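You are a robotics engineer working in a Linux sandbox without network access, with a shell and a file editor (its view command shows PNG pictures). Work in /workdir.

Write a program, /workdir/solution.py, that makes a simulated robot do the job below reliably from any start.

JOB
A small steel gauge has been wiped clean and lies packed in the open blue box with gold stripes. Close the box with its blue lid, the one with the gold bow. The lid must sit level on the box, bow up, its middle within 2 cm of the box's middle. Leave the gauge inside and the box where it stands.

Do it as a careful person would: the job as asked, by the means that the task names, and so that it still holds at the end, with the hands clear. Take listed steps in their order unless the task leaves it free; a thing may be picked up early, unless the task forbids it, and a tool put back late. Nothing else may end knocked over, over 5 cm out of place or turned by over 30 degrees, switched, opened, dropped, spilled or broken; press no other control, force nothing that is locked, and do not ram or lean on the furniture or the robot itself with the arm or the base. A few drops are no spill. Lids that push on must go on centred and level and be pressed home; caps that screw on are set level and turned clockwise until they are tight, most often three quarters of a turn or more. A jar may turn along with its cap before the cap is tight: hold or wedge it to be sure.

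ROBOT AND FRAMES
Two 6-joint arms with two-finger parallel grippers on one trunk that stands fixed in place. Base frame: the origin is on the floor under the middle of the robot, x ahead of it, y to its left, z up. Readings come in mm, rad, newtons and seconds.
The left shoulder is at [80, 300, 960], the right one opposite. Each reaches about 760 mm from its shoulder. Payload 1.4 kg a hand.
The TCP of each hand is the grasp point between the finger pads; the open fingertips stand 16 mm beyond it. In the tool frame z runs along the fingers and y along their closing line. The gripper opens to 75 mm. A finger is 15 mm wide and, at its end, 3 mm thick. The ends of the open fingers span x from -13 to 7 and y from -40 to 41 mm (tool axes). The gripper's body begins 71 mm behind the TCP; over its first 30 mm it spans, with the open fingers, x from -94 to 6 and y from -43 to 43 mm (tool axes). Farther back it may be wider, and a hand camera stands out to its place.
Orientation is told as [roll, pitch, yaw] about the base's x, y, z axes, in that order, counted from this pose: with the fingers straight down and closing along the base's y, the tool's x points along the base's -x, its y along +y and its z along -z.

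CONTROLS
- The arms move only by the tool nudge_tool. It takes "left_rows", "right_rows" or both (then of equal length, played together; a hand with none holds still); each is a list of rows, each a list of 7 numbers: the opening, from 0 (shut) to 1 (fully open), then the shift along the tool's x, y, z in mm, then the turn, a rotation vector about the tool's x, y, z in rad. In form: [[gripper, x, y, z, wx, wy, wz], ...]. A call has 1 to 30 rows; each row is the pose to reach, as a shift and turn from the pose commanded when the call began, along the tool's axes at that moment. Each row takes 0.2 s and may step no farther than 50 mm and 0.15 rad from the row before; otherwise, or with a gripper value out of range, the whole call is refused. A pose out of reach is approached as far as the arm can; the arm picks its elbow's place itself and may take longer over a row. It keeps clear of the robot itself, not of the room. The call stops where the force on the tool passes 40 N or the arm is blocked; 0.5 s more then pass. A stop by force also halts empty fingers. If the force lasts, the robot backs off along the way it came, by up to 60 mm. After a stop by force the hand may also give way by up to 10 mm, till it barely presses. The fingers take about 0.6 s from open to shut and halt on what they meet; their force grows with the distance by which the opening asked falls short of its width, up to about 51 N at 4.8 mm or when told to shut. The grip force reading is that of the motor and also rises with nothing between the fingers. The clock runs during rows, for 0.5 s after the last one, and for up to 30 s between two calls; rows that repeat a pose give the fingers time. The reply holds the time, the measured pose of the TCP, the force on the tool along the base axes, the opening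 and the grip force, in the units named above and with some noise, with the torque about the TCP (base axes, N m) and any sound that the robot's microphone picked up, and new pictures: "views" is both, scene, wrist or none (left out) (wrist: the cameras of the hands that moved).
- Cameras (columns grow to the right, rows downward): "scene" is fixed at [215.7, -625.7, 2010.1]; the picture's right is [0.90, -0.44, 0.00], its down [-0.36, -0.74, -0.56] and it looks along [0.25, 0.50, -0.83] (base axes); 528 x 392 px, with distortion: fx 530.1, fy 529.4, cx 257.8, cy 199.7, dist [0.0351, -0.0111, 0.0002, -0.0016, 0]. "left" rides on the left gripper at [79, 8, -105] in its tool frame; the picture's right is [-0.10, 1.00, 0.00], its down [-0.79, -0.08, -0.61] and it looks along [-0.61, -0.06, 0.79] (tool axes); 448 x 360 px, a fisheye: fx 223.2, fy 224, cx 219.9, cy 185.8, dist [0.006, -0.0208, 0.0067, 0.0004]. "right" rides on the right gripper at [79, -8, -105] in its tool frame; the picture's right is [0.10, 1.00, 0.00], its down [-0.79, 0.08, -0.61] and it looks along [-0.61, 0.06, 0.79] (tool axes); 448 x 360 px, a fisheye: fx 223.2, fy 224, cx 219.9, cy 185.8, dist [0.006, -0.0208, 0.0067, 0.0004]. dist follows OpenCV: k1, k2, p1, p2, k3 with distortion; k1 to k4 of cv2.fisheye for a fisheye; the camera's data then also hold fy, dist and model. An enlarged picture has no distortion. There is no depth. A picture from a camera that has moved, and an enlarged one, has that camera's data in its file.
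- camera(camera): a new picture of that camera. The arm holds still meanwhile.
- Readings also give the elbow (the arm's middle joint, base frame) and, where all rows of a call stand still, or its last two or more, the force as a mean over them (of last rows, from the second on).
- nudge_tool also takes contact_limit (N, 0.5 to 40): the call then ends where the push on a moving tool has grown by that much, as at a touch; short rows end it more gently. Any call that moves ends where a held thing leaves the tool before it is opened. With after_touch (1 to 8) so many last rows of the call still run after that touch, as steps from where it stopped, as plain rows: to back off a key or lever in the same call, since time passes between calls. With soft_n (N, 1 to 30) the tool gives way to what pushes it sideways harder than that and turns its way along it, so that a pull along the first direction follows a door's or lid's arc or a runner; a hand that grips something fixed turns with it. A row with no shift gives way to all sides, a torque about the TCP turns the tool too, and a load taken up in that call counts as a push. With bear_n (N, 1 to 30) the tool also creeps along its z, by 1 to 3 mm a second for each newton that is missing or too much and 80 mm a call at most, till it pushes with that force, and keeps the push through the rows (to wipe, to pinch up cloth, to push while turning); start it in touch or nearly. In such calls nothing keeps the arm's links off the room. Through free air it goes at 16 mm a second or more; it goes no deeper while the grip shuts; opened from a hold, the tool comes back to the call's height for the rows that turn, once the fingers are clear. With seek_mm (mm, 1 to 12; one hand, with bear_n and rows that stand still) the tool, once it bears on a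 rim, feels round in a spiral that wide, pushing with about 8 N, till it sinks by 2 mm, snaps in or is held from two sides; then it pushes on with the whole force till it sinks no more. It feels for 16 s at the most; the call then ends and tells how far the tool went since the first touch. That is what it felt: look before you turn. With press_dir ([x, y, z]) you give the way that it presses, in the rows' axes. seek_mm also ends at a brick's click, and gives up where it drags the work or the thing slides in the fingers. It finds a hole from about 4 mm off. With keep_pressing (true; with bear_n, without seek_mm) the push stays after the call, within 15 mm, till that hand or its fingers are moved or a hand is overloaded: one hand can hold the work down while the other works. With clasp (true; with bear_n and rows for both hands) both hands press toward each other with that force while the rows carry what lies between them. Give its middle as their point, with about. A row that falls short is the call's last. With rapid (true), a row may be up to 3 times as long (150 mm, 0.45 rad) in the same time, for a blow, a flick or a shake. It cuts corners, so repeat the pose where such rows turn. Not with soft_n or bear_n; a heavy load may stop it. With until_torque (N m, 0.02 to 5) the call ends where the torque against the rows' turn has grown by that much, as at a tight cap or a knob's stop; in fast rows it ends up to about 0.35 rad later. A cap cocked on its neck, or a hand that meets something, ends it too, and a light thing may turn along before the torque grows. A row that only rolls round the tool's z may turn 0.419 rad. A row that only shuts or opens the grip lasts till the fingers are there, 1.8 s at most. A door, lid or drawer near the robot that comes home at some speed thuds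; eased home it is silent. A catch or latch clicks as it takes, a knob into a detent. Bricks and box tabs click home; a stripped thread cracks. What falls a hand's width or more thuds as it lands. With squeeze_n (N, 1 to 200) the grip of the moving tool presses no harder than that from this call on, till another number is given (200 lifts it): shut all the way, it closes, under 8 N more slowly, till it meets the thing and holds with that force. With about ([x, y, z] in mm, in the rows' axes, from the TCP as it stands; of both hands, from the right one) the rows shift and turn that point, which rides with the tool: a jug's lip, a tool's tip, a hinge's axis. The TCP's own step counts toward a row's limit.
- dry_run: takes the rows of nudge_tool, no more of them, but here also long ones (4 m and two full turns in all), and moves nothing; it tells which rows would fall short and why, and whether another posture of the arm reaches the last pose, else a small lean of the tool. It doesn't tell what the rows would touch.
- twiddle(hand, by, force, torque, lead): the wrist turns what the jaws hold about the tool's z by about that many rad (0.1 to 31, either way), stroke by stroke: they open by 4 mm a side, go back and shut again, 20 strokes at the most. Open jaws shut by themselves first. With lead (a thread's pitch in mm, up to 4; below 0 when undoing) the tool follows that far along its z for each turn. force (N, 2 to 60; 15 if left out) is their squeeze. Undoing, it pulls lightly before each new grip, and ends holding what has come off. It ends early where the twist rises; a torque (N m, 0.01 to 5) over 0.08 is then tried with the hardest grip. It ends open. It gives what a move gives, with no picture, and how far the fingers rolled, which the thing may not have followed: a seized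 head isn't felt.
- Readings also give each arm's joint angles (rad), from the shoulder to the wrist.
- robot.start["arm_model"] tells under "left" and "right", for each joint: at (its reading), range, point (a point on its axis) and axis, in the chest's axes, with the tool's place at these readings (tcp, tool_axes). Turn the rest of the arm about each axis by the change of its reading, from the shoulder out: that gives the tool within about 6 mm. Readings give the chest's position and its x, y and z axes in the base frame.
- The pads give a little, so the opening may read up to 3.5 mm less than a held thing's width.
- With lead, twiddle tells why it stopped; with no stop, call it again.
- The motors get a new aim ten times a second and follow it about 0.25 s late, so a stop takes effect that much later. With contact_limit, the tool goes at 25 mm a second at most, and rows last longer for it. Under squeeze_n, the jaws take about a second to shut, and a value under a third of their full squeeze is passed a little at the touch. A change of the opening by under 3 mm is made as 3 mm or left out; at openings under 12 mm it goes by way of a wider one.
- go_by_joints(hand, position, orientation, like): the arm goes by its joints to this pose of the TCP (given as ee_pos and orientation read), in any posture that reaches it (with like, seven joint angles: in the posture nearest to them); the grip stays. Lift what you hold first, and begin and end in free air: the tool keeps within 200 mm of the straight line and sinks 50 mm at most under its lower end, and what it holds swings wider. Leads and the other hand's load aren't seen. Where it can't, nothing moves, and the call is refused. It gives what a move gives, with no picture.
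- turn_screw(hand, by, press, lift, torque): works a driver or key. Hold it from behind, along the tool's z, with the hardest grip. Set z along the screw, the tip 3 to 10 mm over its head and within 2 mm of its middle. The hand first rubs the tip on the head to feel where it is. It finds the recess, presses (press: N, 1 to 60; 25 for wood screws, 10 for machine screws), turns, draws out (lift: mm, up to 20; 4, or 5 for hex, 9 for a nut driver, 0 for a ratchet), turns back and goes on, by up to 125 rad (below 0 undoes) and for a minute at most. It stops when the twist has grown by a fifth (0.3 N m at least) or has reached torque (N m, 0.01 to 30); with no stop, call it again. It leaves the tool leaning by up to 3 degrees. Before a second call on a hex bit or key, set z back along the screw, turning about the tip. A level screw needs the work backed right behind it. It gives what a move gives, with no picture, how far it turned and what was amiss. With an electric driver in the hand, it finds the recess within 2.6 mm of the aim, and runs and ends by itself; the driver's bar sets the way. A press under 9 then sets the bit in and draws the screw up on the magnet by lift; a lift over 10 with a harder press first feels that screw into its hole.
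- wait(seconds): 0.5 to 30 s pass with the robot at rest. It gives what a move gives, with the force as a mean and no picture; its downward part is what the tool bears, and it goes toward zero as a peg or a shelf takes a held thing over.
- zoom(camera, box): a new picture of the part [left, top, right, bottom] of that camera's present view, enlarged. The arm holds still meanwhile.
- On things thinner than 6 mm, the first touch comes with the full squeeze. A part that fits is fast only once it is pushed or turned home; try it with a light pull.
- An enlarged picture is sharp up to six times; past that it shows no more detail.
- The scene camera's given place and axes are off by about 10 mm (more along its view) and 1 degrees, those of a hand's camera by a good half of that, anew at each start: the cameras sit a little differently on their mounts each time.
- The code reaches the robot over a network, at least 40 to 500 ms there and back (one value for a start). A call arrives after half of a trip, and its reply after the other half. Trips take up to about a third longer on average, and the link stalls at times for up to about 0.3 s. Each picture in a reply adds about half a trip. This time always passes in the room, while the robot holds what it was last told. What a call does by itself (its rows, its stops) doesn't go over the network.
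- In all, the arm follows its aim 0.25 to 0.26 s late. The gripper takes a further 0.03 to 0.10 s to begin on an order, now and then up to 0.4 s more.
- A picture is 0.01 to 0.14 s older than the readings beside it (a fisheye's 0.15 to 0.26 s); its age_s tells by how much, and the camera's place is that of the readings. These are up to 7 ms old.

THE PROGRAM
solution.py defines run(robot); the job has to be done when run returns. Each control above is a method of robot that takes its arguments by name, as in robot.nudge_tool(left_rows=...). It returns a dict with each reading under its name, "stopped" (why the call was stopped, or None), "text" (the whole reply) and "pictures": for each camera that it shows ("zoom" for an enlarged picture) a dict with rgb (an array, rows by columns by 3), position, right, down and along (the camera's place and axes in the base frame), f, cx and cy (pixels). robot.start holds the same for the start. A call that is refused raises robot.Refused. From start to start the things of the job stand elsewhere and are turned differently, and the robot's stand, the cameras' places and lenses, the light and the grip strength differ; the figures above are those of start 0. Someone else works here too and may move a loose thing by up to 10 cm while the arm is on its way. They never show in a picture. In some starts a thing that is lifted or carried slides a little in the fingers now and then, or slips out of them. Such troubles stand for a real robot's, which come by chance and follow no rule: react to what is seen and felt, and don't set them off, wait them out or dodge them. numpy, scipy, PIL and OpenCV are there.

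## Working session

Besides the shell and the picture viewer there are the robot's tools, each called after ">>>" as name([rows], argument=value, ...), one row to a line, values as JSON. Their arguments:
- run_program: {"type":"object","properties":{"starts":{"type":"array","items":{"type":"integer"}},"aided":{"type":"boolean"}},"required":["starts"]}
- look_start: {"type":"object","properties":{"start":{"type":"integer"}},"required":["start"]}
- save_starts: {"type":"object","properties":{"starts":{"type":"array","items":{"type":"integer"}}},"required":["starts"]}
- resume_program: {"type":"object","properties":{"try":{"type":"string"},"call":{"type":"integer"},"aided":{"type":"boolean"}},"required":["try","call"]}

Start 0 reads:
clock: 0.0
left_ee_pos: [397.7, 300.3, 885.6]
left_orientation: [0.007, -0.004, -0.009]
left_force: [-0.5, -0.3, 0.4]
left_wrist_torque: [0.0, 0.03, -0.01]
left_grip_width: 75.0
left_finger_force: 0.1
left_joint angles: [0.003, 0.464, 0.0, 1.628, 1.045, 1.578, -0.005]
left_elbow: [197.9, 300.0, 1196.0]
right_ee_pos: [397.5, -297.6, 884.3]
right_orientation: [0.007, -0.001, 0.009]
right_force: [0.5, 0.4, -0.5]
right_wrist_torque: [0.01, -0.01, 0.01]
right_grip_width: 75.0
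right_finger_force: 0.0
right_joint angles: [0.005, 0.468, 0.0, 1.628, 1.044, 1.564, -0.005]
right_elbow: [199.0, -299.2, 1196.0]
chest position: [0.1, 0.2, 960.2]
chest axes: [[1.0, 0.0, 0.0], [0.0, 1.0, 0.0], [0.0, 0.0, 1.0]]
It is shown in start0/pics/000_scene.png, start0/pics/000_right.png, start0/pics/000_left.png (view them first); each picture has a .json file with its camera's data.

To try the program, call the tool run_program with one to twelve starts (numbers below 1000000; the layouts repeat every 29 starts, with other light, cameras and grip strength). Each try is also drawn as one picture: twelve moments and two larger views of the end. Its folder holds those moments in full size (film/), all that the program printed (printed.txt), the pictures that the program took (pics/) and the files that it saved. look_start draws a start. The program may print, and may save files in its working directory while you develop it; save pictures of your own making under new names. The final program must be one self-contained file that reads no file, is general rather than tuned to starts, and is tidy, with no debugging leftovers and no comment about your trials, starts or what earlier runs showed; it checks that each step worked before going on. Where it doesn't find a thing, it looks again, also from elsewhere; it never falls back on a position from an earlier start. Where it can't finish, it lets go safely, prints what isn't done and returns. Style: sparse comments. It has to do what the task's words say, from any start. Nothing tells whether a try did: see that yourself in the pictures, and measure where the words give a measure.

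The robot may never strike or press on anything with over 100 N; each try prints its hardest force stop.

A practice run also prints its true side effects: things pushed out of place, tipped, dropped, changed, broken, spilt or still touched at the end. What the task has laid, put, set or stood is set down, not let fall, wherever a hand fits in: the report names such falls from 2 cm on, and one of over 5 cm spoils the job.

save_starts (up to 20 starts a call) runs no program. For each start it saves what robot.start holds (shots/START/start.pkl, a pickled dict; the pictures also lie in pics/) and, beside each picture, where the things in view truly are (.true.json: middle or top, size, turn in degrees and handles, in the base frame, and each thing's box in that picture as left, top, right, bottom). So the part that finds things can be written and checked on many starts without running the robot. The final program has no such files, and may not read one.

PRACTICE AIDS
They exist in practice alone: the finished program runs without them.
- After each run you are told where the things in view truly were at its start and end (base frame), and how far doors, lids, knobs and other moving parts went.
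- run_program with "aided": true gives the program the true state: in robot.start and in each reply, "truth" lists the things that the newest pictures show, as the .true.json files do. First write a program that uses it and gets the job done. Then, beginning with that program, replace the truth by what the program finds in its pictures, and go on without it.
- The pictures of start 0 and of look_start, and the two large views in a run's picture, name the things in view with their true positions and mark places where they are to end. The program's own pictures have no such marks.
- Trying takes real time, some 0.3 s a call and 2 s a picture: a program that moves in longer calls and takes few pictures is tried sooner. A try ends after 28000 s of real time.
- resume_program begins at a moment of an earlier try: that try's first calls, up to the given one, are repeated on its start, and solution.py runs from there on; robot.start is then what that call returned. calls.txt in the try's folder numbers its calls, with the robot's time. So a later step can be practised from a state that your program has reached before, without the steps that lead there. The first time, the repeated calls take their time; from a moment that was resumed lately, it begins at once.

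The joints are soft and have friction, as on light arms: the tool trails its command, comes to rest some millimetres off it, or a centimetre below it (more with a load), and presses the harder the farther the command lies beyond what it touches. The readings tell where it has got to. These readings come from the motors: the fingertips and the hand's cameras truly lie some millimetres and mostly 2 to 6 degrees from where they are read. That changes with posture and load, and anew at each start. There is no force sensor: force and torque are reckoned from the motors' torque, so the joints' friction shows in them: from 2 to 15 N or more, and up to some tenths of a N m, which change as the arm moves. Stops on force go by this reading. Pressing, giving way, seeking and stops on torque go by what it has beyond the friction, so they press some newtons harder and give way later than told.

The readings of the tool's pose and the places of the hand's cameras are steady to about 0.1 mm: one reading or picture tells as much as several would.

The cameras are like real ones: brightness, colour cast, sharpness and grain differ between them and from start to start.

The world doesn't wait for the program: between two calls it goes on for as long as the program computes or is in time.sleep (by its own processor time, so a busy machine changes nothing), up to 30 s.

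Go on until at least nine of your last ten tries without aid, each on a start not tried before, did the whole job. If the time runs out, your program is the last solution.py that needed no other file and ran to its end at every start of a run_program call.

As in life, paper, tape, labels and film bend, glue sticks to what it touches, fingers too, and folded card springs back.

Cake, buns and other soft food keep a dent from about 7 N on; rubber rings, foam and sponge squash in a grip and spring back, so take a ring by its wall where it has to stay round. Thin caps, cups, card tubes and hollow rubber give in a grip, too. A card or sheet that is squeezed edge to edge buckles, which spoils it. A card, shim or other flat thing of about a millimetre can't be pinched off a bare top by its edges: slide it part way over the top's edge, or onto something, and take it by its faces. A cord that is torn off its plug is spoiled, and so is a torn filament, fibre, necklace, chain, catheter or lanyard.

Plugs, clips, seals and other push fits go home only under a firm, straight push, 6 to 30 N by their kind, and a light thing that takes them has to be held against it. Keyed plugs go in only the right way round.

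```bash
cd /workdir; ls -laR . | head -50; cat start0/pics/*.json; nproc; free -g; python3 -c "import cv2, scipy, numpy; print(cv2.__version__, scipy.__version__, numpy.__version__)"
```

```text
.:
total 16
drwxr-xr-x  4 agent agent 4096 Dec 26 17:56 .
drwxr-xr-x 22 root  root  4096 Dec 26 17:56 ..
drwxr-xr-x  2 agent agent 4096 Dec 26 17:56 pics
drwxr-xr-x  3 agent agent 4096 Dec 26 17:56 start0

./pics:
total 8
drwxr-xr-x 2 agent agent 4096 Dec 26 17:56 .
drwxr-xr-x 4 agent agent 4096 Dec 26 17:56 ..

./start0:
total 12
drwxr-xr-x 3 agent agent 4096 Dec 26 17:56 .
drwxr-xr-x 4 agent agent 4096 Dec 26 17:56 ..
drwxr-xr-x 2 agent agent 4096 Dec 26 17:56 pics

./start0/pics:
total 764
drwxr-xr-x 2 agent agent   4096 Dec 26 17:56 .
drwxr-xr-x 3 agent agent   4096 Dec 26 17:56 ..
-rw-r--r-- 1 agent agent    269 Jan  1  1970 000_left.json
-rw-r--r-- 1 agent agent 219935 Jan  1  1970 000_left.png
-rw-r--r-- 1 agent agent    271 Jan  1  1970 000_right.json
-rw-r--r-- 1 agent agent 207617 Jan  1  1970 000_right.png
-rw-r--r-- 1 agent agent    274 Jan  1  1970 000_scene.json
-rw-r--r-- 1 agent agent 330047 Jan  1  1970 000_scene.png
{"position": [318.2, 308.0, 990.9], "right": [0.1066, 0.9943, 0.0082], "down": [0.7831, -0.089, 0.6155], "along": [0.6127, -0.0593, -0.7881], "f": 223.2, "cx": 219.9, "cy": 185.8, "fy": 224.0, "dist": [0.006, -0.0208, 0.0067, 0.0004], "model": "fisheye", "age_s": 0.21}{"position": [317.7, -306.5, 988.6], "right": [-0.1065, 0.9943, 0.0073], "down": [0.7843, 0.0796, 0.6152], "along": [0.6111, 0.0712, -0.7884], "f": 223.2, "cx": 219.9, "cy": 185.8, "fy": 224.0, "dist": [0.006, -0.0208, 0.0067, 0.0004], "model": "fisheye", "age_s": 0.197}{"position": [215.7, -625.7, 2010.1], "right": [0.8973, -0.4414, 0.0], "down": [-0.365, -0.742, -0.5624], "along": [0.2482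, 0.5046, -0.8269], "f": 530.1, "cx": 257.8, "cy": 199.7, "fy": 529.4, "dist": [0.0351, -0.0111, 0.0002, -0.0016, 0], "model": "radial", "age_s": 0.112}2
               total        used        free      shared  buff/cache   available
Mem:               3           0           3           0           0           3
Swap:              0           0           0
4.12.0 1.16.1 2.3.5
```

View /workdir/start0/pics/000_scene.png

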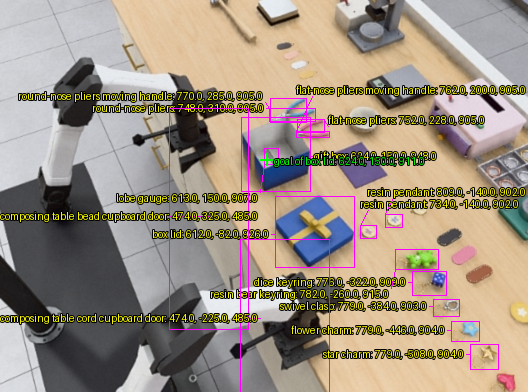

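View /workdir/start0/pics/000_right.png

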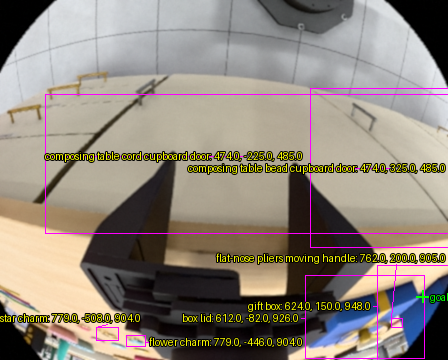

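View /workdir/start0/pics/000_left.png

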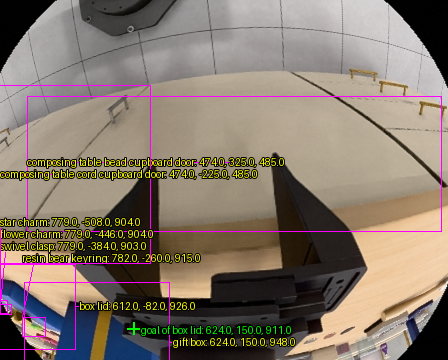

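>>> save_starts(starts=[0,1,2,3,4,5,6,7,8,9,10,11,12,13,14,15,16,17,18,19])

```text
shots/0: start.pkl, pics/000_scene.true.json, pics/000_right.true.json, pics/000_left.true.json
shots/1: start.pkl, pics/000_scene.true.json, pics/000_right.true.json, pics/000_left.true.json
shots/2: start.pkl, pics/000_scene.true.json, pics/000_right.true.json, pics/000_left.true.json
shots/3: start.pkl, pics/000_scene.true.json, pics/000_right.true.json, pics/000_left.true.json
shots/4: start.pkl, pics/000_scene.true.json, pics/000_right.true.json, pics/000_left.true.json
shots/5: start.pkl, pics/000_scene.true.json, pics/000_right.true.json, pics/000_left.true.json
shots/6: start.pkl, pics/000_scene.true.json, pics/000_right.true.json, pics/000_left.true.json
shots/7: start.pkl, pics/000_scene.true.json, pics/000_right.true.json, pics/000_left.true.json
shots/8: start.pkl, pics/000_scene.true.json, pics/000_right.true.json, pics/000_left.true.json
shots/9: start.pkl, pics/000_scene.true.json, pics/000_right.true.json, pics/000_left.true.json
shots/10: start.pkl, pics/000_scene.true.json, pics/000_right.true.json, pics/000_left.true.json
shots/11: start.pkl, pics/000_scene.true.json, pics/000_right.true.json, pics/000_left.true.json
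shots/12: start.pkl, pics/000_scene.true.json, pics/000_right.true.json, pics/000_left.true.json
shots/13: start.pkl, pics/000_scene.true.json, pics/000_right.true.json, pics/000_left.true.json
shots/14: start.pkl, pics/000_scene.true.json, pics/000_right.true.json, pics/000_left.true.json
shots/15: start.pkl, pics/000_scene.true.json, pics/000_right.true.json, pics/000_left.true.json
shots/16: start.pkl, pics/000_scene.true.json, pics/000_right.true.json, pics/000_left.true.json
shots/17: start.pkl, pics/000_scene.true.json, pics/000_right.true.json, pics/000_left.true.json
shots/18: start.pkl, pics/000_scene.true.json, pics/000_right.true.json, pics/000_left.true.json
shots/19: start.pkl, pics/000_scene.true.json, pics/000_right.true.json, pics/000_left.true.json
```

>>> save_starts(starts=[20,21,22,23,24,25,26,27,28,29,30,31,32,33,34,35,36,37,38,39])

```text
shots/20: start.pkl, pics/000_scene.true.json, pics/000_right.true.json, pics/000_left.true.json
shots/21: start.pkl, pics/000_scene.true.json, pics/000_right.true.json, pics/000_left.true.json
shots/22: start.pkl, pics/000_scene.true.json, pics/000_right.true.json, pics/000_left.true.json
shots/23: start.pkl, pics/000_scene.true.json, pics/000_right.true.json, pics/000_left.true.json
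shots/24: start.pkl, pics/000_scene.true.json, pics/000_right.true.json, pics/000_left.true.json
shots/25: start.pkl, pics/000_scene.true.json, pics/000_right.true.json, pics/000_left.true.json
shots/26: start.pkl, pics/000_scene.true.json, pics/000_right.true.json, pics/000_left.true.json
shots/27: start.pkl, pics/000_scene.true.json, pics/000_right.true.json, pics/000_left.true.json
shots/28: start.pkl, pics/000_scene.true.json, pics/000_right.true.json, pics/000_left.true.json
shots/29: start.pkl, pics/000_scene.true.json, pics/000_right.true.json, pics/000_left.true.json
shots/30: start.pkl, pics/000_scene.true.json, pics/000_right.true.json, pics/000_left.true.json
shots/31: start.pkl, pics/000_scene.true.json, pics/000_right.true.json, pics/000_left.true.json
shots/32: start.pkl, pics/000_scene.true.json, pics/000_right.true.json, pics/000_left.true.json
shots/33: start.pkl, pics/000_scene.true.json, pics/000_right.true.json, pics/000_left.true.json
shots/34: start.pkl, pics/000_scene.true.json, pics/000_right.true.json, pics/000_left.true.json
shots/35: start.pkl, pics/000_scene.true.json, pics/000_right.true.json, pics/000_left.true.json
shots/36: start.pkl, pics/000_scene.true.json, pics/000_right.true.json, pics/000_left.true.json
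shots/37: start.pkl, pics/000_scene.true.json, pics/000_right.true.json, pics/000_left.true.json
shots/38: start.pkl, pics/000_scene.true.json, pics/000_right.true.json, pics/000_left.true.json
shots/39: start.pkl, pics/000_scene.true.json, pics/000_right.true.json, pics/000_left.true.json
```

```bash
cd /workdir; ls -R shots/0; cat shots/0/pics/000_scene.true.json; python3 -c "
import pickle
s=pickle.load(open('shots/0/start.pkl','rb'))
for k,v in s.items():
    if k=='pictures':
        for c,p in v.items(): print(c,{a:(b if a!='rgb' else b.shape) for a,b in p.items()})
    else: print(k,':',v)
"
```

```text
shots/0:
pics
start.pkl

shots/0/pics:
000_left.json
000_left.png
000_left.true.json
000_right.json
000_right.png
000_right.true.json
000_scene.json
000_scene.png
000_scene.true.json
{"time_s": 0.0, "things": [{"name": "box lid", "centre": [612.0, -82.0, 926.0], "size": [139.0, 139.0, 52.0], "yaw": -82.0, "tilt": 0, "foot_top_z": [900.0, 952.0], "box": [275, 196, 354, 267]}, {"name": "gift box", "centre": [624.0, 150.0, 948.0], "size": [131.0, 131.0, 97.0], "yaw": 90.0, "tilt": 0, "foot_top_z": [900.0, 997.0], "box": [241, 117, 310, 191]}, {"name": "lobe gauge", "centre": [613.0, 150.0, 907.0], "size": [120.0, 38.0, 7.0], "yaw": 90.0, "tilt": 0, "foot_top_z": [904.0, 911.0], "box": [264, 148, 278, 164]}, {"name": "round-nose pliers", "centre": [748.0, 310.0, 905.0], "size": [135.0, 33.0, 10.0], "yaw": -175.0, "tilt": 0, "foot_top_z": [900.0, 910.0], "box": [270, 98, 306, 122]}, {"name": "resin pendant", "centre": [734.0, -140.0, 902.0], "size": [36.0, 36.0, 5.0], "yaw": 90.0, "tilt": 0, "foot_top_z": [900.0, 905.0], "box": [360, 225, 376, 238]}, {"name": "round-nose pliers moving handle", "centre": [770.0, 285.0, 905.0], "moves": "turns", "axis": [0.0, 0.0, -1.0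], "pivot": [726.0, 298.0, 905.0], "now": 5.0, "shut_open": [0.0, 30.0], "box": [269, 108, 315, 121]}, {"name": "flat-nose pliers", "centre": [752.0, 228.0, 905.0], "size": [132.0, 33.0, 10.0], "yaw": 170.0, "tilt": 0, "foot_top_z": [900.0, 910.0], "box": [297, 119, 324, 132]}, {"name": "flat-nose pliers moving handle", "centre": [762.0, 200.0, 905.0], "moves": "turns", "axis": [0.0, 0.0, -1.0], "pivot": [726.0, 223.0, 905.0], "now": 5.0, "shut_open": [0.0, 30.0], "box": [296, 131, 329, 137]}, {"name": "dice keyring", "centre": [776.0, -322.0, 909.0], "size": [33.0, 83.0, 28.0], "yaw": 83.0, "tilt": 11, "foot_top_z": [887.0, 931.0], "box": [412, 271, 446, 295]}, {"name": "resin bear keyring", "centre": [782.0, -260.0, 915.0], "size": [47.0, 108.0, 31.0], "yaw": 83.0, "tilt": 9, "foot_top_z": [891.0, 939.0], "box": [395, 249, 438, 269]}, {"name": "swivel clasp", "centre": [779.0, -384.0, 903.0], "size": [31.0, 68.0, 6.0], "yaw": 84.0, "tilt": 0, "foot_top_z": [900.0, 906.0], "box": [433, 299, 459, 316]}, {"name": "composing table bead cupboard door", "centre": [474.0, 325.0, 485.0], "handles": [[432.0, 70.0, 485.0]], "moves": "turns", "axis": [0.0, 0.0, -1.0], "pivot": [466.0, 598.0, 485.0], "now": 0.0, "shut_open": [0.0, 105.0], "box": [169, 108, 248, 329]}, {"name": "composing table cord cupboard door", "centre": [474.0, -225.0, 485.0], "handles": [[432.0, -480.0, 485.0]], "moves": "turns", "axis": [0.0, 0.0, -1.0], "pivot": [466.0, 48.0, 485.0], "now": 0.0, "shut_open": [0.0, 105.0], "box": [240, 239, 329, 401]}, {"name": "flower charm", "centre": [779.0, -446.0, 904.0], "size": [36.0, 64.0, 7.0], "yaw": 89.0, "tilt": 0, "foot_top_z": [900.0, 907.0], "box": [451, 321, 479, 341]}, {"name": "resin pendant", "centre": [809.0, -140.0, 902.0], "size": [36.0, 36.0, 5.0], "yaw":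 90.0, "tilt": 0, "foot_top_z": [900.0, 905.0], "box": [385, 214, 402, 227]}, {"name": "star charm", "centre": [779.0, -508.0, 904.0], "size": [38.0, 65.0, 7.0], "yaw": 99.0, "tilt": 0, "foot_top_z": [900.0, 907.0], "box": [470, 344, 498, 369]}]}stopped : None
text : clock: 0.0
left_ee_pos: [397.7, 300.3, 885.6]
left_orientation: [0.007, -0.004, -0.009]
left_force: [-0.5, -0.3, 0.4]
left_wrist_torque: [0.0, 0.03, -0.01]
left_grip_width: 75.0
left_finger_force: 0.1
left_joint angles: [0.003, 0.464, 0.0, 1.628, 1.045, 1.578, -0.005]
left_elbow: [197.9, 300.0, 1196.0]
right_ee_pos: [397.5, -297.6, 884.3]
right_orientation: [0.007, -0.001, 0.009]
right_force: [0.5, 0.4, -0.5]
right_wrist_torque: [0.01, -0.01, 0.01]
right_grip_width: 75.0
right_finger_force: 0.0
right_joint angles: [0.005, 0.468, 0.0, 1.628, 1.044, 1.564, -0.005]
right_elbow: [199.0, -299.2, 1196.0]
chest position: [0.1, 0.2, 960.2]
chest axes: [[1.0, 0.0, 0.0], [0.0, 1.0, 0.0], [0.0, 0.0, 1.0]]
clock : 0.0
left_ee_pos : [397.7, 300.3, 885.6]
left_orientation : [0.007, -0.004, -0.009]
left_force : [-0.5, -0.3, 0.4]
left_wrist_torque : [0.0, 0.03, -0.01]
left_grip_width : 75.0
left_finger_force : 0.1
left_joint angles : [0.003, 0.464, 0.0, 1.628, 1.045, 1.578, -0.005]
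left_elbow : [197.9, 300.0, 1196.0]
right_ee_pos : [397.5, -297.6, 884.3]
right_orientation : [0.007, -0.001, 0.009]
right_force : [0.5, 0.4, -0.5]
right_wrist_torque : [0.01, -0.01, 0.01]
right_grip_width : 75.0
right_finger_force : 0.0
right_joint angles : [0.005, 0.468, 0.0, 1.628, 1.044, 1.564, -0.005]
right_elbow : [199.0, -299.2, 1196.0]
chest position : [0.1, 0.2, 960.2]
chest axes : [[1.0, 0.0, 0.0], [0.0, 1.0, 0.0], [0.0, 0.0, 1.0]]
scene {'position': array([ 215.7, -625.7, 2010.1]), 'right': array([ 0.8973, -0.4414,  0.    ]), 'down': array([-0.365 , -0.742 , -0.5624]), 'along': array([ 0.2482,  0.5046, -0.8269]), 'f': 530.1, 'cx': 257.8, 'cy': 199.7, 'fy': 529.4, 'dist': array([ 0.0351, -0.0111,  0.0002, -0.0016,  0.    ]), 'model': 'radial', 'age_s': 0.112, 'rgb': (392, 528, 3)}
right {'position': array([ 317.7, -306.5,  988.6]), 'right': array([-0.1065,  0.9943,  0.0073]), 'down': array([0.7843, 0.0796, 0.6152]), 'along': array([ 0.6111,  0.0712, -0.7884]), 'f': 223.2, 'cx': 219.9, 'cy': 185.8, 'fy': 224.0, 'dist': array([ 0.006 , -0.0208,  0.0067,  0.0004]), 'model': 'fisheye', 'age_s': 0.197, 'rgb': (360, 448, 3)}
left {'position': array([318.2, 308. , 990.9]), 'right': array([0.1066, 0.9943, 0.0082]), 'down': array([ 0.7831, -0.089 ,  0.6155]), 'along': array([ 0.6127, -0.0593, -0.7881]), 'f': 223.2, 'cx': 219.9, 'cy': 185.8, 'fy': 224.0, 'dist': array([ 0.006 , -0.0208,  0.0067,  0.0004]), 'model': 'fisheye', 'age_s': 0.21, 'rgb': (360, 448, 3)}
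arm_model : {'left': {'at': [0.00332, 0.46426, 0.0, 1.62787, 1.04528, 1.57795, -0.00559], 'range': [[-2.58309, 3.01942], [-1.53589, 2.05949], [0.0, 0.0], [0.03491, 3.05433], [-1.53589, 1.53589], [0.03491, 3.10669], [-2.05949, 2.05949]], 'point': [[60.0, 300.0, -40.9], [80.0, 299.9, 0.0], [80.0, 299.9, 0.0], [198.2, 299.5, 236.1], [440.6, 298.7, 166.1], [480.4, 298.6, 92.2], [441.0, 299.0, 56.8]], 'axis': [[0.0, 0.0, -1.0], [0.0034, 1.0, 0.0], [0.0, 0.0, 0.0], [0.0034, 1.0, 0.0], [0.0034, 1.0, 0.0], [1.0, -0.0034, 0.0042], [-0.0042, -0.0071, 1.0]], 'slides': [False, False, False, False, False, False, False], 'tcp': [397.6, 300.3, -74.4], 'tool_axes': [[-1.0, 0.009, -0.0042], [0.009, 0.9999, 0.0071], [0.0042, 0.0071, -1.0]]}, 'right': {'at': [0.00454, 0.4674, 0.0, 1.62892, 1.04318, 1.56382, -0.00436], 'range': [[-2.58309, 3.01942], [-1.53589, 2.05949], [0.0, 0.0], [0.03491, 3.05433], [-1.53589, 1.53589], [0.03491, 3.10669], [-2.05949, 2.05949]], 'point': [[60.0, -300.0, -40.9], [80.0, -299.9, 0.0], [80.0, -299.9, 0.0], [198.9, -299.3, 235.7], [441.0, -298.2, 164.7], [480.6, -298.1, 90.8], [441.2, -298.0, 55.4]], 'axis': [[0.0, 0.0, 1.0], [-0.0046, 1.0, 0.0], [0.0, 0.0, 0.0], [-0.0046, 1.0, 0.0], [-0.0046, 1.0, 0.0], [-1.0, -0.0046, -0.0022], [0.0022, 0.0069, -1.0]], 'slides': [False, False, False, False, False, False, False], 'tcp': [397.5, -297.5, -75.7], 'tool_axes': [[-1.0, -0.009, -0.0023], [-0.009, 0.9999, 0.0069], [0.0022, 0.0069, -1.0]]}}
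```

```bash
cd /workdir; mkdir -p dev; cat > dev/summ.py <<'E'
import pickle,json,numpy as np,glob,os
from PIL import Image
ims=[]
for i in range(40):
    s=pickle.load(open(f'shots/{i}/start.pkl','rb'))
    t=json.load(open(f'shots/{i}/pics/000_scene.true.json'))['things']
    d={x['name']:x for x in t}
    L=d.get('box lid');B=d.get('gift box')
    f=lambda x:(x['centre'],x['size'],x['yaw'],x['foot_top_z']) if x else None
    print(i,'L',f(L),'B',f(B),s['pictures']['scene']['position'],s['left_ee_pos'],s['chest position'])
    ims.append(s['pictures']['scene']['rgb'])
for k in range(0,40,12):
    sub=ims[k:k+12]
    while len(sub)<12: sub.append(np.zeros_like(ims[0]))
    Image.fromarray(np.vstack([np.hstack(sub[r*3:r*3+3]) for r in range(4)])).save(f'dev/m{k}.png')
E
python3 dev/summ.py
```

```text
0 L ([612.0, -82.0, 926.0], [139.0, 139.0, 52.0], -82.0, [900.0, 952.0]) B ([624.0, 150.0, 948.0], [131.0, 131.0, 97.0], 90.0, [900.0, 997.0]) [ 215.7 -625.7 2010.1] [397.7, 300.3, 885.6] [0.1, 0.2, 960.2]
1 L ([522.0, -143.0, 926.0], [139.0, 139.0, 52.0], -168.0, [900.0, 952.0]) B ([513.0, 150.0, 948.0], [131.0, 131.0, 97.0], 90.0, [900.0, 997.0]) [ 996.4 -191.9 1610.4] [396.6, 300.1, 885.2] [0.2, -0.3, 959.9]
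2 L ([535.0, -168.0, 926.0], [139.0, 139.0, 52.0], 168.0, [900.0, 952.0]) B ([615.0, 150.0, 948.0], [131.0, 131.0, 97.0], 90.0, [900.0, 997.0]) [  65.1 -548.8 2001.9] [398.8, 300.7, 886.0] [0.0, -0.1, 960.0]
3 L ([550.0, -87.0, 926.0], [139.0, 139.0, 52.0], -73.0, [900.0, 952.0]) B ([610.0, 200.0, 948.0], [131.0, 131.0, 97.0], 90.0, [900.0, 997.0]) [ 929.2  516.5 1513.3] [397.3, 301.0, 885.6] [0.1, -0.0, 960.1]
4 L ([557.0, -78.0, 926.0], [139.0, 139.0, 52.0], -94.0, [900.0, 952.0]) B ([575.0, 200.0, 948.0], [131.0, 131.0, 97.0], 90.0, [900.0, 997.0]) [ 218.4 -418.2 1710.8] [398.9, 302.0, 885.4] [-0.1, -0.0, 959.8]
5 L ([598.0, -8.0, 926.0], [139.0, 139.0, 52.0], 0.0, [900.0, 952.0]) B ([622.0, 150.0, 948.0], [131.0, 131.0, 97.0], 90.0, [900.0, 997.0]) [  188.8 -1082.5  2159.1] [397.9, 299.6, 884.7] [-0.1, 0.1, 960.0]
6 L ([549.0, -118.0, 926.0], [139.0, 139.0, 52.0], -29.0, [900.0, 952.0]) B ([555.0, 150.0, 948.0], [131.0, 131.0, 97.0], 90.0, [900.0, 997.0]) [ 270.1 -454.9 1705.8] [397.6, 302.6, 885.1] [-0.0, 0.0, 960.0]
7 L ([608.0, -155.0, 926.0], [139.0, 139.0, 52.0], -59.0, [900.0, 952.0]) B ([644.0, 150.0, 948.0], [131.0, 131.0, 97.0], 90.0, [900.0, 997.0]) [ 859.9 -584.5 1547. ] [398.1, 301.1, 884.8] [-0.3, 0.0, 960.2]
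8 L ([534.0, -144.0, 926.0], [139.0, 139.0, 52.0], -179.0, [900.0, 952.0]) B ([594.0, 150.0, 948.0], [131.0, 131.0, 97.0], 90.0, [900.0, 997.0]) [ 216.5  408.  1720.1] [398.1, 301.0, 885.1] [0.0, -0.1, 960.0]
9 L ([507.0, -136.0, 926.0], [139.0, 139.0, 52.0], 1.0, [900.0, 952.0]) B ([503.0, 150.0, 948.0], [131.0, 131.0, 97.0], 90.0, [900.0, 997.0]) [ 188.6 -490.8 1656.6] [397.8, 300.7, 885.2] [-0.0, 0.1, 960.0]
10 L ([593.0, -109.0, 926.0], [139.0, 139.0, 52.0], 21.0, [900.0, 952.0]) B ([648.0, 100.0, 948.0], [131.0, 131.0, 97.0], 90.0, [900.0, 997.0]) [ 118.4 -531.3 1543.4] [397.4, 303.0, 885.4] [0.1, -0.1, 960.1]
11 L ([526.0, -5.0, 926.0], [139.0, 139.0, 52.0], 28.0, [900.0, 952.0]) B ([553.0, 200.0, 948.0], [131.0, 131.0, 97.0], 90.0, [900.0, 997.0]) [ 233.   456.6 1726. ] [306.5, 300.4, 885.2] [0.1, 0.2, 960.1]
12 L ([528.0, -163.0, 926.0], [139.0, 139.0, 52.0], 171.0, [900.0, 952.0]) B ([549.0, 100.0, 948.0], [131.0, 131.0, 97.0], 90.0, [900.0, 997.0]) [ 264.   467.9 1696.6] [397.8, 299.0, 887.1] [0.0, -0.1, 960.0]
13 L ([629.0, -59.0, 926.0], [139.0, 139.0, 52.0], -144.0, [900.0, 952.0]) B ([676.0, 150.0, 948.0], [131.0, 131.0, 97.0], 90.0, [900.0, 997.0]) [ 512.1 -496.8 1737. ] [397.6, 297.5, 885.5] [-0.2, -0.1, 960.1]
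14 L ([576.0, -24.0, 926.0], [139.0, 139.0, 52.0], 58.0, [900.0, 952.0]) B ([598.0, 200.0, 948.0], [131.0, 131.0, 97.0], 90.0, [900.0, 997.0]) [1204.1  -97.6 1466.7] [398.5, 299.5, 885.2] [0.0, -0.2, 960.1]
15 L ([530.0, 30.0, 926.0], [139.0, 139.0, 52.0], -176.0, [900.0, 952.0]) B ([527.0, 200.0, 948.0], [131.0, 131.0, 97.0], 90.0, [900.0, 997.0]) [-8.0000e-01  4.0640e+02  1.6359e+03] [305.2, 301.0, 885.0] [0.1, -0.1, 960.0]
16 L ([568.0, -37.0, 926.0], [139.0, 139.0, 52.0], 42.0, [900.0, 952.0]) B ([577.0, 200.0, 948.0], [131.0, 131.0, 97.0], 90.0, [900.0, 997.0]) [ 848.5  364.  1702.8] [396.2, 298.8, 886.2] [-0.0, 0.1, 960.1]
17 L ([548.0, -193.0, 926.0], [139.0, 139.0, 52.0], -165.0, [900.0, 952.0]) B ([613.0, 150.0, 948.0], [131.0, 131.0, 97.0], 90.0, [900.0, 997.0]) [ 857.8  555.8 1523.9] [398.5, 297.8, 886.8] [0.1, -0.1, 960.0]
18 L ([584.0, -55.0, 926.0], [139.0, 139.0, 52.0], -45.0, [900.0, 952.0]) B ([680.0, 238.0, 948.0], [131.0, 131.0, 97.0], 90.0, [900.0, 997.0]) [1087.   443.4 1507.5] [399.4, 298.2, 885.2] [-0.2, -0.1, 960.1]
19 L ([509.0, -163.0, 926.0], [139.0, 139.0, 52.0], -169.0, [900.0, 952.0]) B ([562.0, 150.0, 948.0], [131.0, 131.0, 97.0], 90.0, [900.0, 997.0]) [ 144.1 -557.9 1600.9] [396.9, 297.6, 885.3] [-0.1, -0.0, 960.1]
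20 L ([611.0, -238.0, 926.0], [139.0, 139.0, 52.0], -60.0, [900.0, 952.0]) B ([634.0, 100.0, 948.0], [131.0, 131.0, 97.0], 90.0, [900.0, 997.0]) [ 127.2  589.6 2005.4] [397.7, 302.5, 885.9] [-0.1, -0.1, 960.0]
21 L ([585.0, -202.0, 926.0], [139.0, 139.0, 52.0], -24.0, [900.0, 952.0]) B ([586.0, 150.0, 948.0], [131.0, 131.0, 97.0], 90.0, [900.0, 997.0]) [1185.7  197.2 1473.5] [393.5, 300.1, 890.2] [-0.1, -0.0, 960.0]
22 L ([578.0, -154.0, 926.0], [139.0, 139.0, 52.0], -55.0, [900.0, 952.0]) B ([595.0, 200.0, 948.0], [131.0, 131.0, 97.0], 90.0, [900.0, 997.0]) [ 811.8  584.8 1543.1] [397.6, 300.4, 885.0] [-0.1, -0.0, 959.9]
23 L ([612.0, -66.0, 926.0], [139.0, 139.0, 52.0], 6.0, [900.0, 952.0]) B ([541.0, 100.0, 948.0], [131.0, 131.0, 97.0], 90.0, [900.0, 997.0]) [ 205.8  444.9 1687.6] [397.0, 300.2, 885.9] [-0.0, 0.2, 960.1]
24 L ([644.0, 35.0, 926.0], [139.0, 139.0, 52.0], 92.0, [900.0, 952.0]) B ([633.0, 200.0, 948.0], [131.0, 131.0, 97.0], 90.0, [900.0, 997.0]) [ 124.8 -749.1 1878.9] [397.5, 299.5, 885.8] [0.1, 0.2, 960.1]
25 L ([595.0, -75.0, 926.0], [139.0, 139.0, 52.0], 148.0, [900.0, 952.0]) B ([616.0, 150.0, 948.0], [131.0, 131.0, 97.0], 90.0, [900.0, 997.0]) [1039.6 -455.1 1502.4] [398.4, 297.7, 885.4] [0.1, -0.0, 960.1]
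26 L ([618.0, -96.0, 926.0], [139.0, 139.0, 52.0], 128.0, [900.0, 952.0]) B ([680.0, 184.0, 948.0], [131.0, 131.0, 97.0], 90.0, [900.0, 997.0]) [1275.8  -45.5 1463.2] [397.9, 298.4, 885.9] [0.2, 0.1, 959.9]
27 L ([536.0, -147.0, 926.0], [139.0, 139.0, 52.0], -88.0, [900.0, 952.0]) B ([550.0, 150.0, 948.0], [131.0, 131.0, 97.0], 90.0, [900.0, 997.0]) [  84.1  372.6 1682.7] [397.4, 300.7, 884.5] [0.3, -0.1, 959.9]
28 L ([608.0, -136.0, 926.0], [139.0, 139.0, 52.0], -18.0, [900.0, 952.0]) B ([646.0, 150.0, 948.0], [131.0, 131.0, 97.0], 90.0, [900.0, 997.0]) [ 207.9  938.1 1696.4] [396.8, 301.5, 885.1] [-0.1, -0.1, 959.9]
29 L ([612.0, -82.0, 926.0], [139.0, 139.0, 52.0], -82.0, [900.0, 952.0]) B ([624.0, 150.0, 948.0], [131.0, 131.0, 97.0], 90.0, [900.0, 997.0]) [ 232.1  487.7 1663.3] [398.0, 300.3, 886.4] [0.0, -0.1, 960.1]
30 L ([522.0, -143.0, 926.0], [139.0, 139.0, 52.0], -168.0, [900.0, 952.0]) B ([513.0, 150.0, 948.0], [131.0, 131.0, 97.0], 90.0, [900.0, 997.0]) [ 718.8  456.8 1665. ] [396.5, 299.8, 885.5] [0.1, -0.1, 960.1]
31 L ([535.0, -168.0, 926.0], [139.0, 139.0, 52.0], 168.0, [900.0, 952.0]) B ([615.0, 150.0, 948.0], [131.0, 131.0, 97.0], 90.0, [900.0, 997.0]) [ 901.3  296.1 1694.6] [398.8, 299.2, 884.7] [-0.2, -0.0, 960.1]
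32 L ([550.0, -87.0, 926.0], [139.0, 139.0, 52.0], -73.0, [900.0, 952.0]) B ([610.0, 200.0, 948.0], [131.0, 131.0, 97.0], 90.0, [900.0, 997.0]) [ 657.8 -569.3 1625.8] [397.1, 302.2, 885.0] [-0.1, 0.1, 959.9]
33 L ([557.0, -78.0, 926.0], [139.0, 139.0, 52.0], -94.0, [900.0, 952.0]) B ([575.0, 200.0, 948.0], [131.0, 131.0, 97.0], 90.0, [900.0, 997.0]) [ 153.2 -725.9 1911.9] [398.6, 300.8, 885.7] [-0.1, -0.0, 960.1]
34 L ([598.0, -8.0, 926.0], [139.0, 139.0, 52.0], 0.0, [900.0, 952.0]) B ([622.0, 150.0, 948.0], [131.0, 131.0, 97.0], 90.0, [900.0, 997.0]) [ 150.9 -480.2 1625.7] [397.8, 297.5, 884.7] [0.1, -0.0, 960.1]
35 L ([549.0, -118.0, 926.0], [139.0, 139.0, 52.0], -29.0, [900.0, 952.0]) B ([555.0, 150.0, 948.0], [131.0, 131.0, 97.0], 90.0, [900.0, 997.0]) [ 275.4 -539.1 1639.7] [397.9, 297.9, 885.5] [-0.2, -0.1, 960.0]
36 L ([608.0, -155.0, 926.0], [139.0, 139.0, 52.0], -59.0, [900.0, 952.0]) B ([644.0, 150.0, 948.0], [131.0, 131.0, 97.0], 90.0, [900.0, 997.0]) [ 194.   450.5 1673.2] [398.1, 301.1, 885.3] [0.0, 0.3, 959.9]
37 L ([534.0, -144.0, 926.0], [139.0, 139.0, 52.0], -179.0, [900.0, 952.0]) B ([594.0, 150.0, 948.0], [131.0, 131.0, 97.0], 90.0, [900.0, 997.0]) [ 937.3 -166.7 1707.4] [398.3, 301.0, 885.6] [-0.1, 0.2, 959.9]
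38 L ([507.0, -136.0, 926.0], [139.0, 139.0, 52.0], 1.0, [900.0, 952.0]) B ([503.0, 150.0, 948.0], [131.0, 131.0, 97.0], 90.0, [900.0, 997.0]) [1084.2 -135.2 1484.4] [397.8, 299.3, 885.2] [-0.1, 0.0, 960.0]
39 L ([593.0, -109.0, 926.0], [139.0, 139.0, 52.0], 21.0, [900.0, 952.0]) B ([648.0, 100.0, 948.0], [131.0, 131.0, 97.0], 90.0, [900.0, 997.0]) [  42.6  459.7 1550.5] [397.4, 300.4, 885.8] [0.1, -0.1, 960.0]
```

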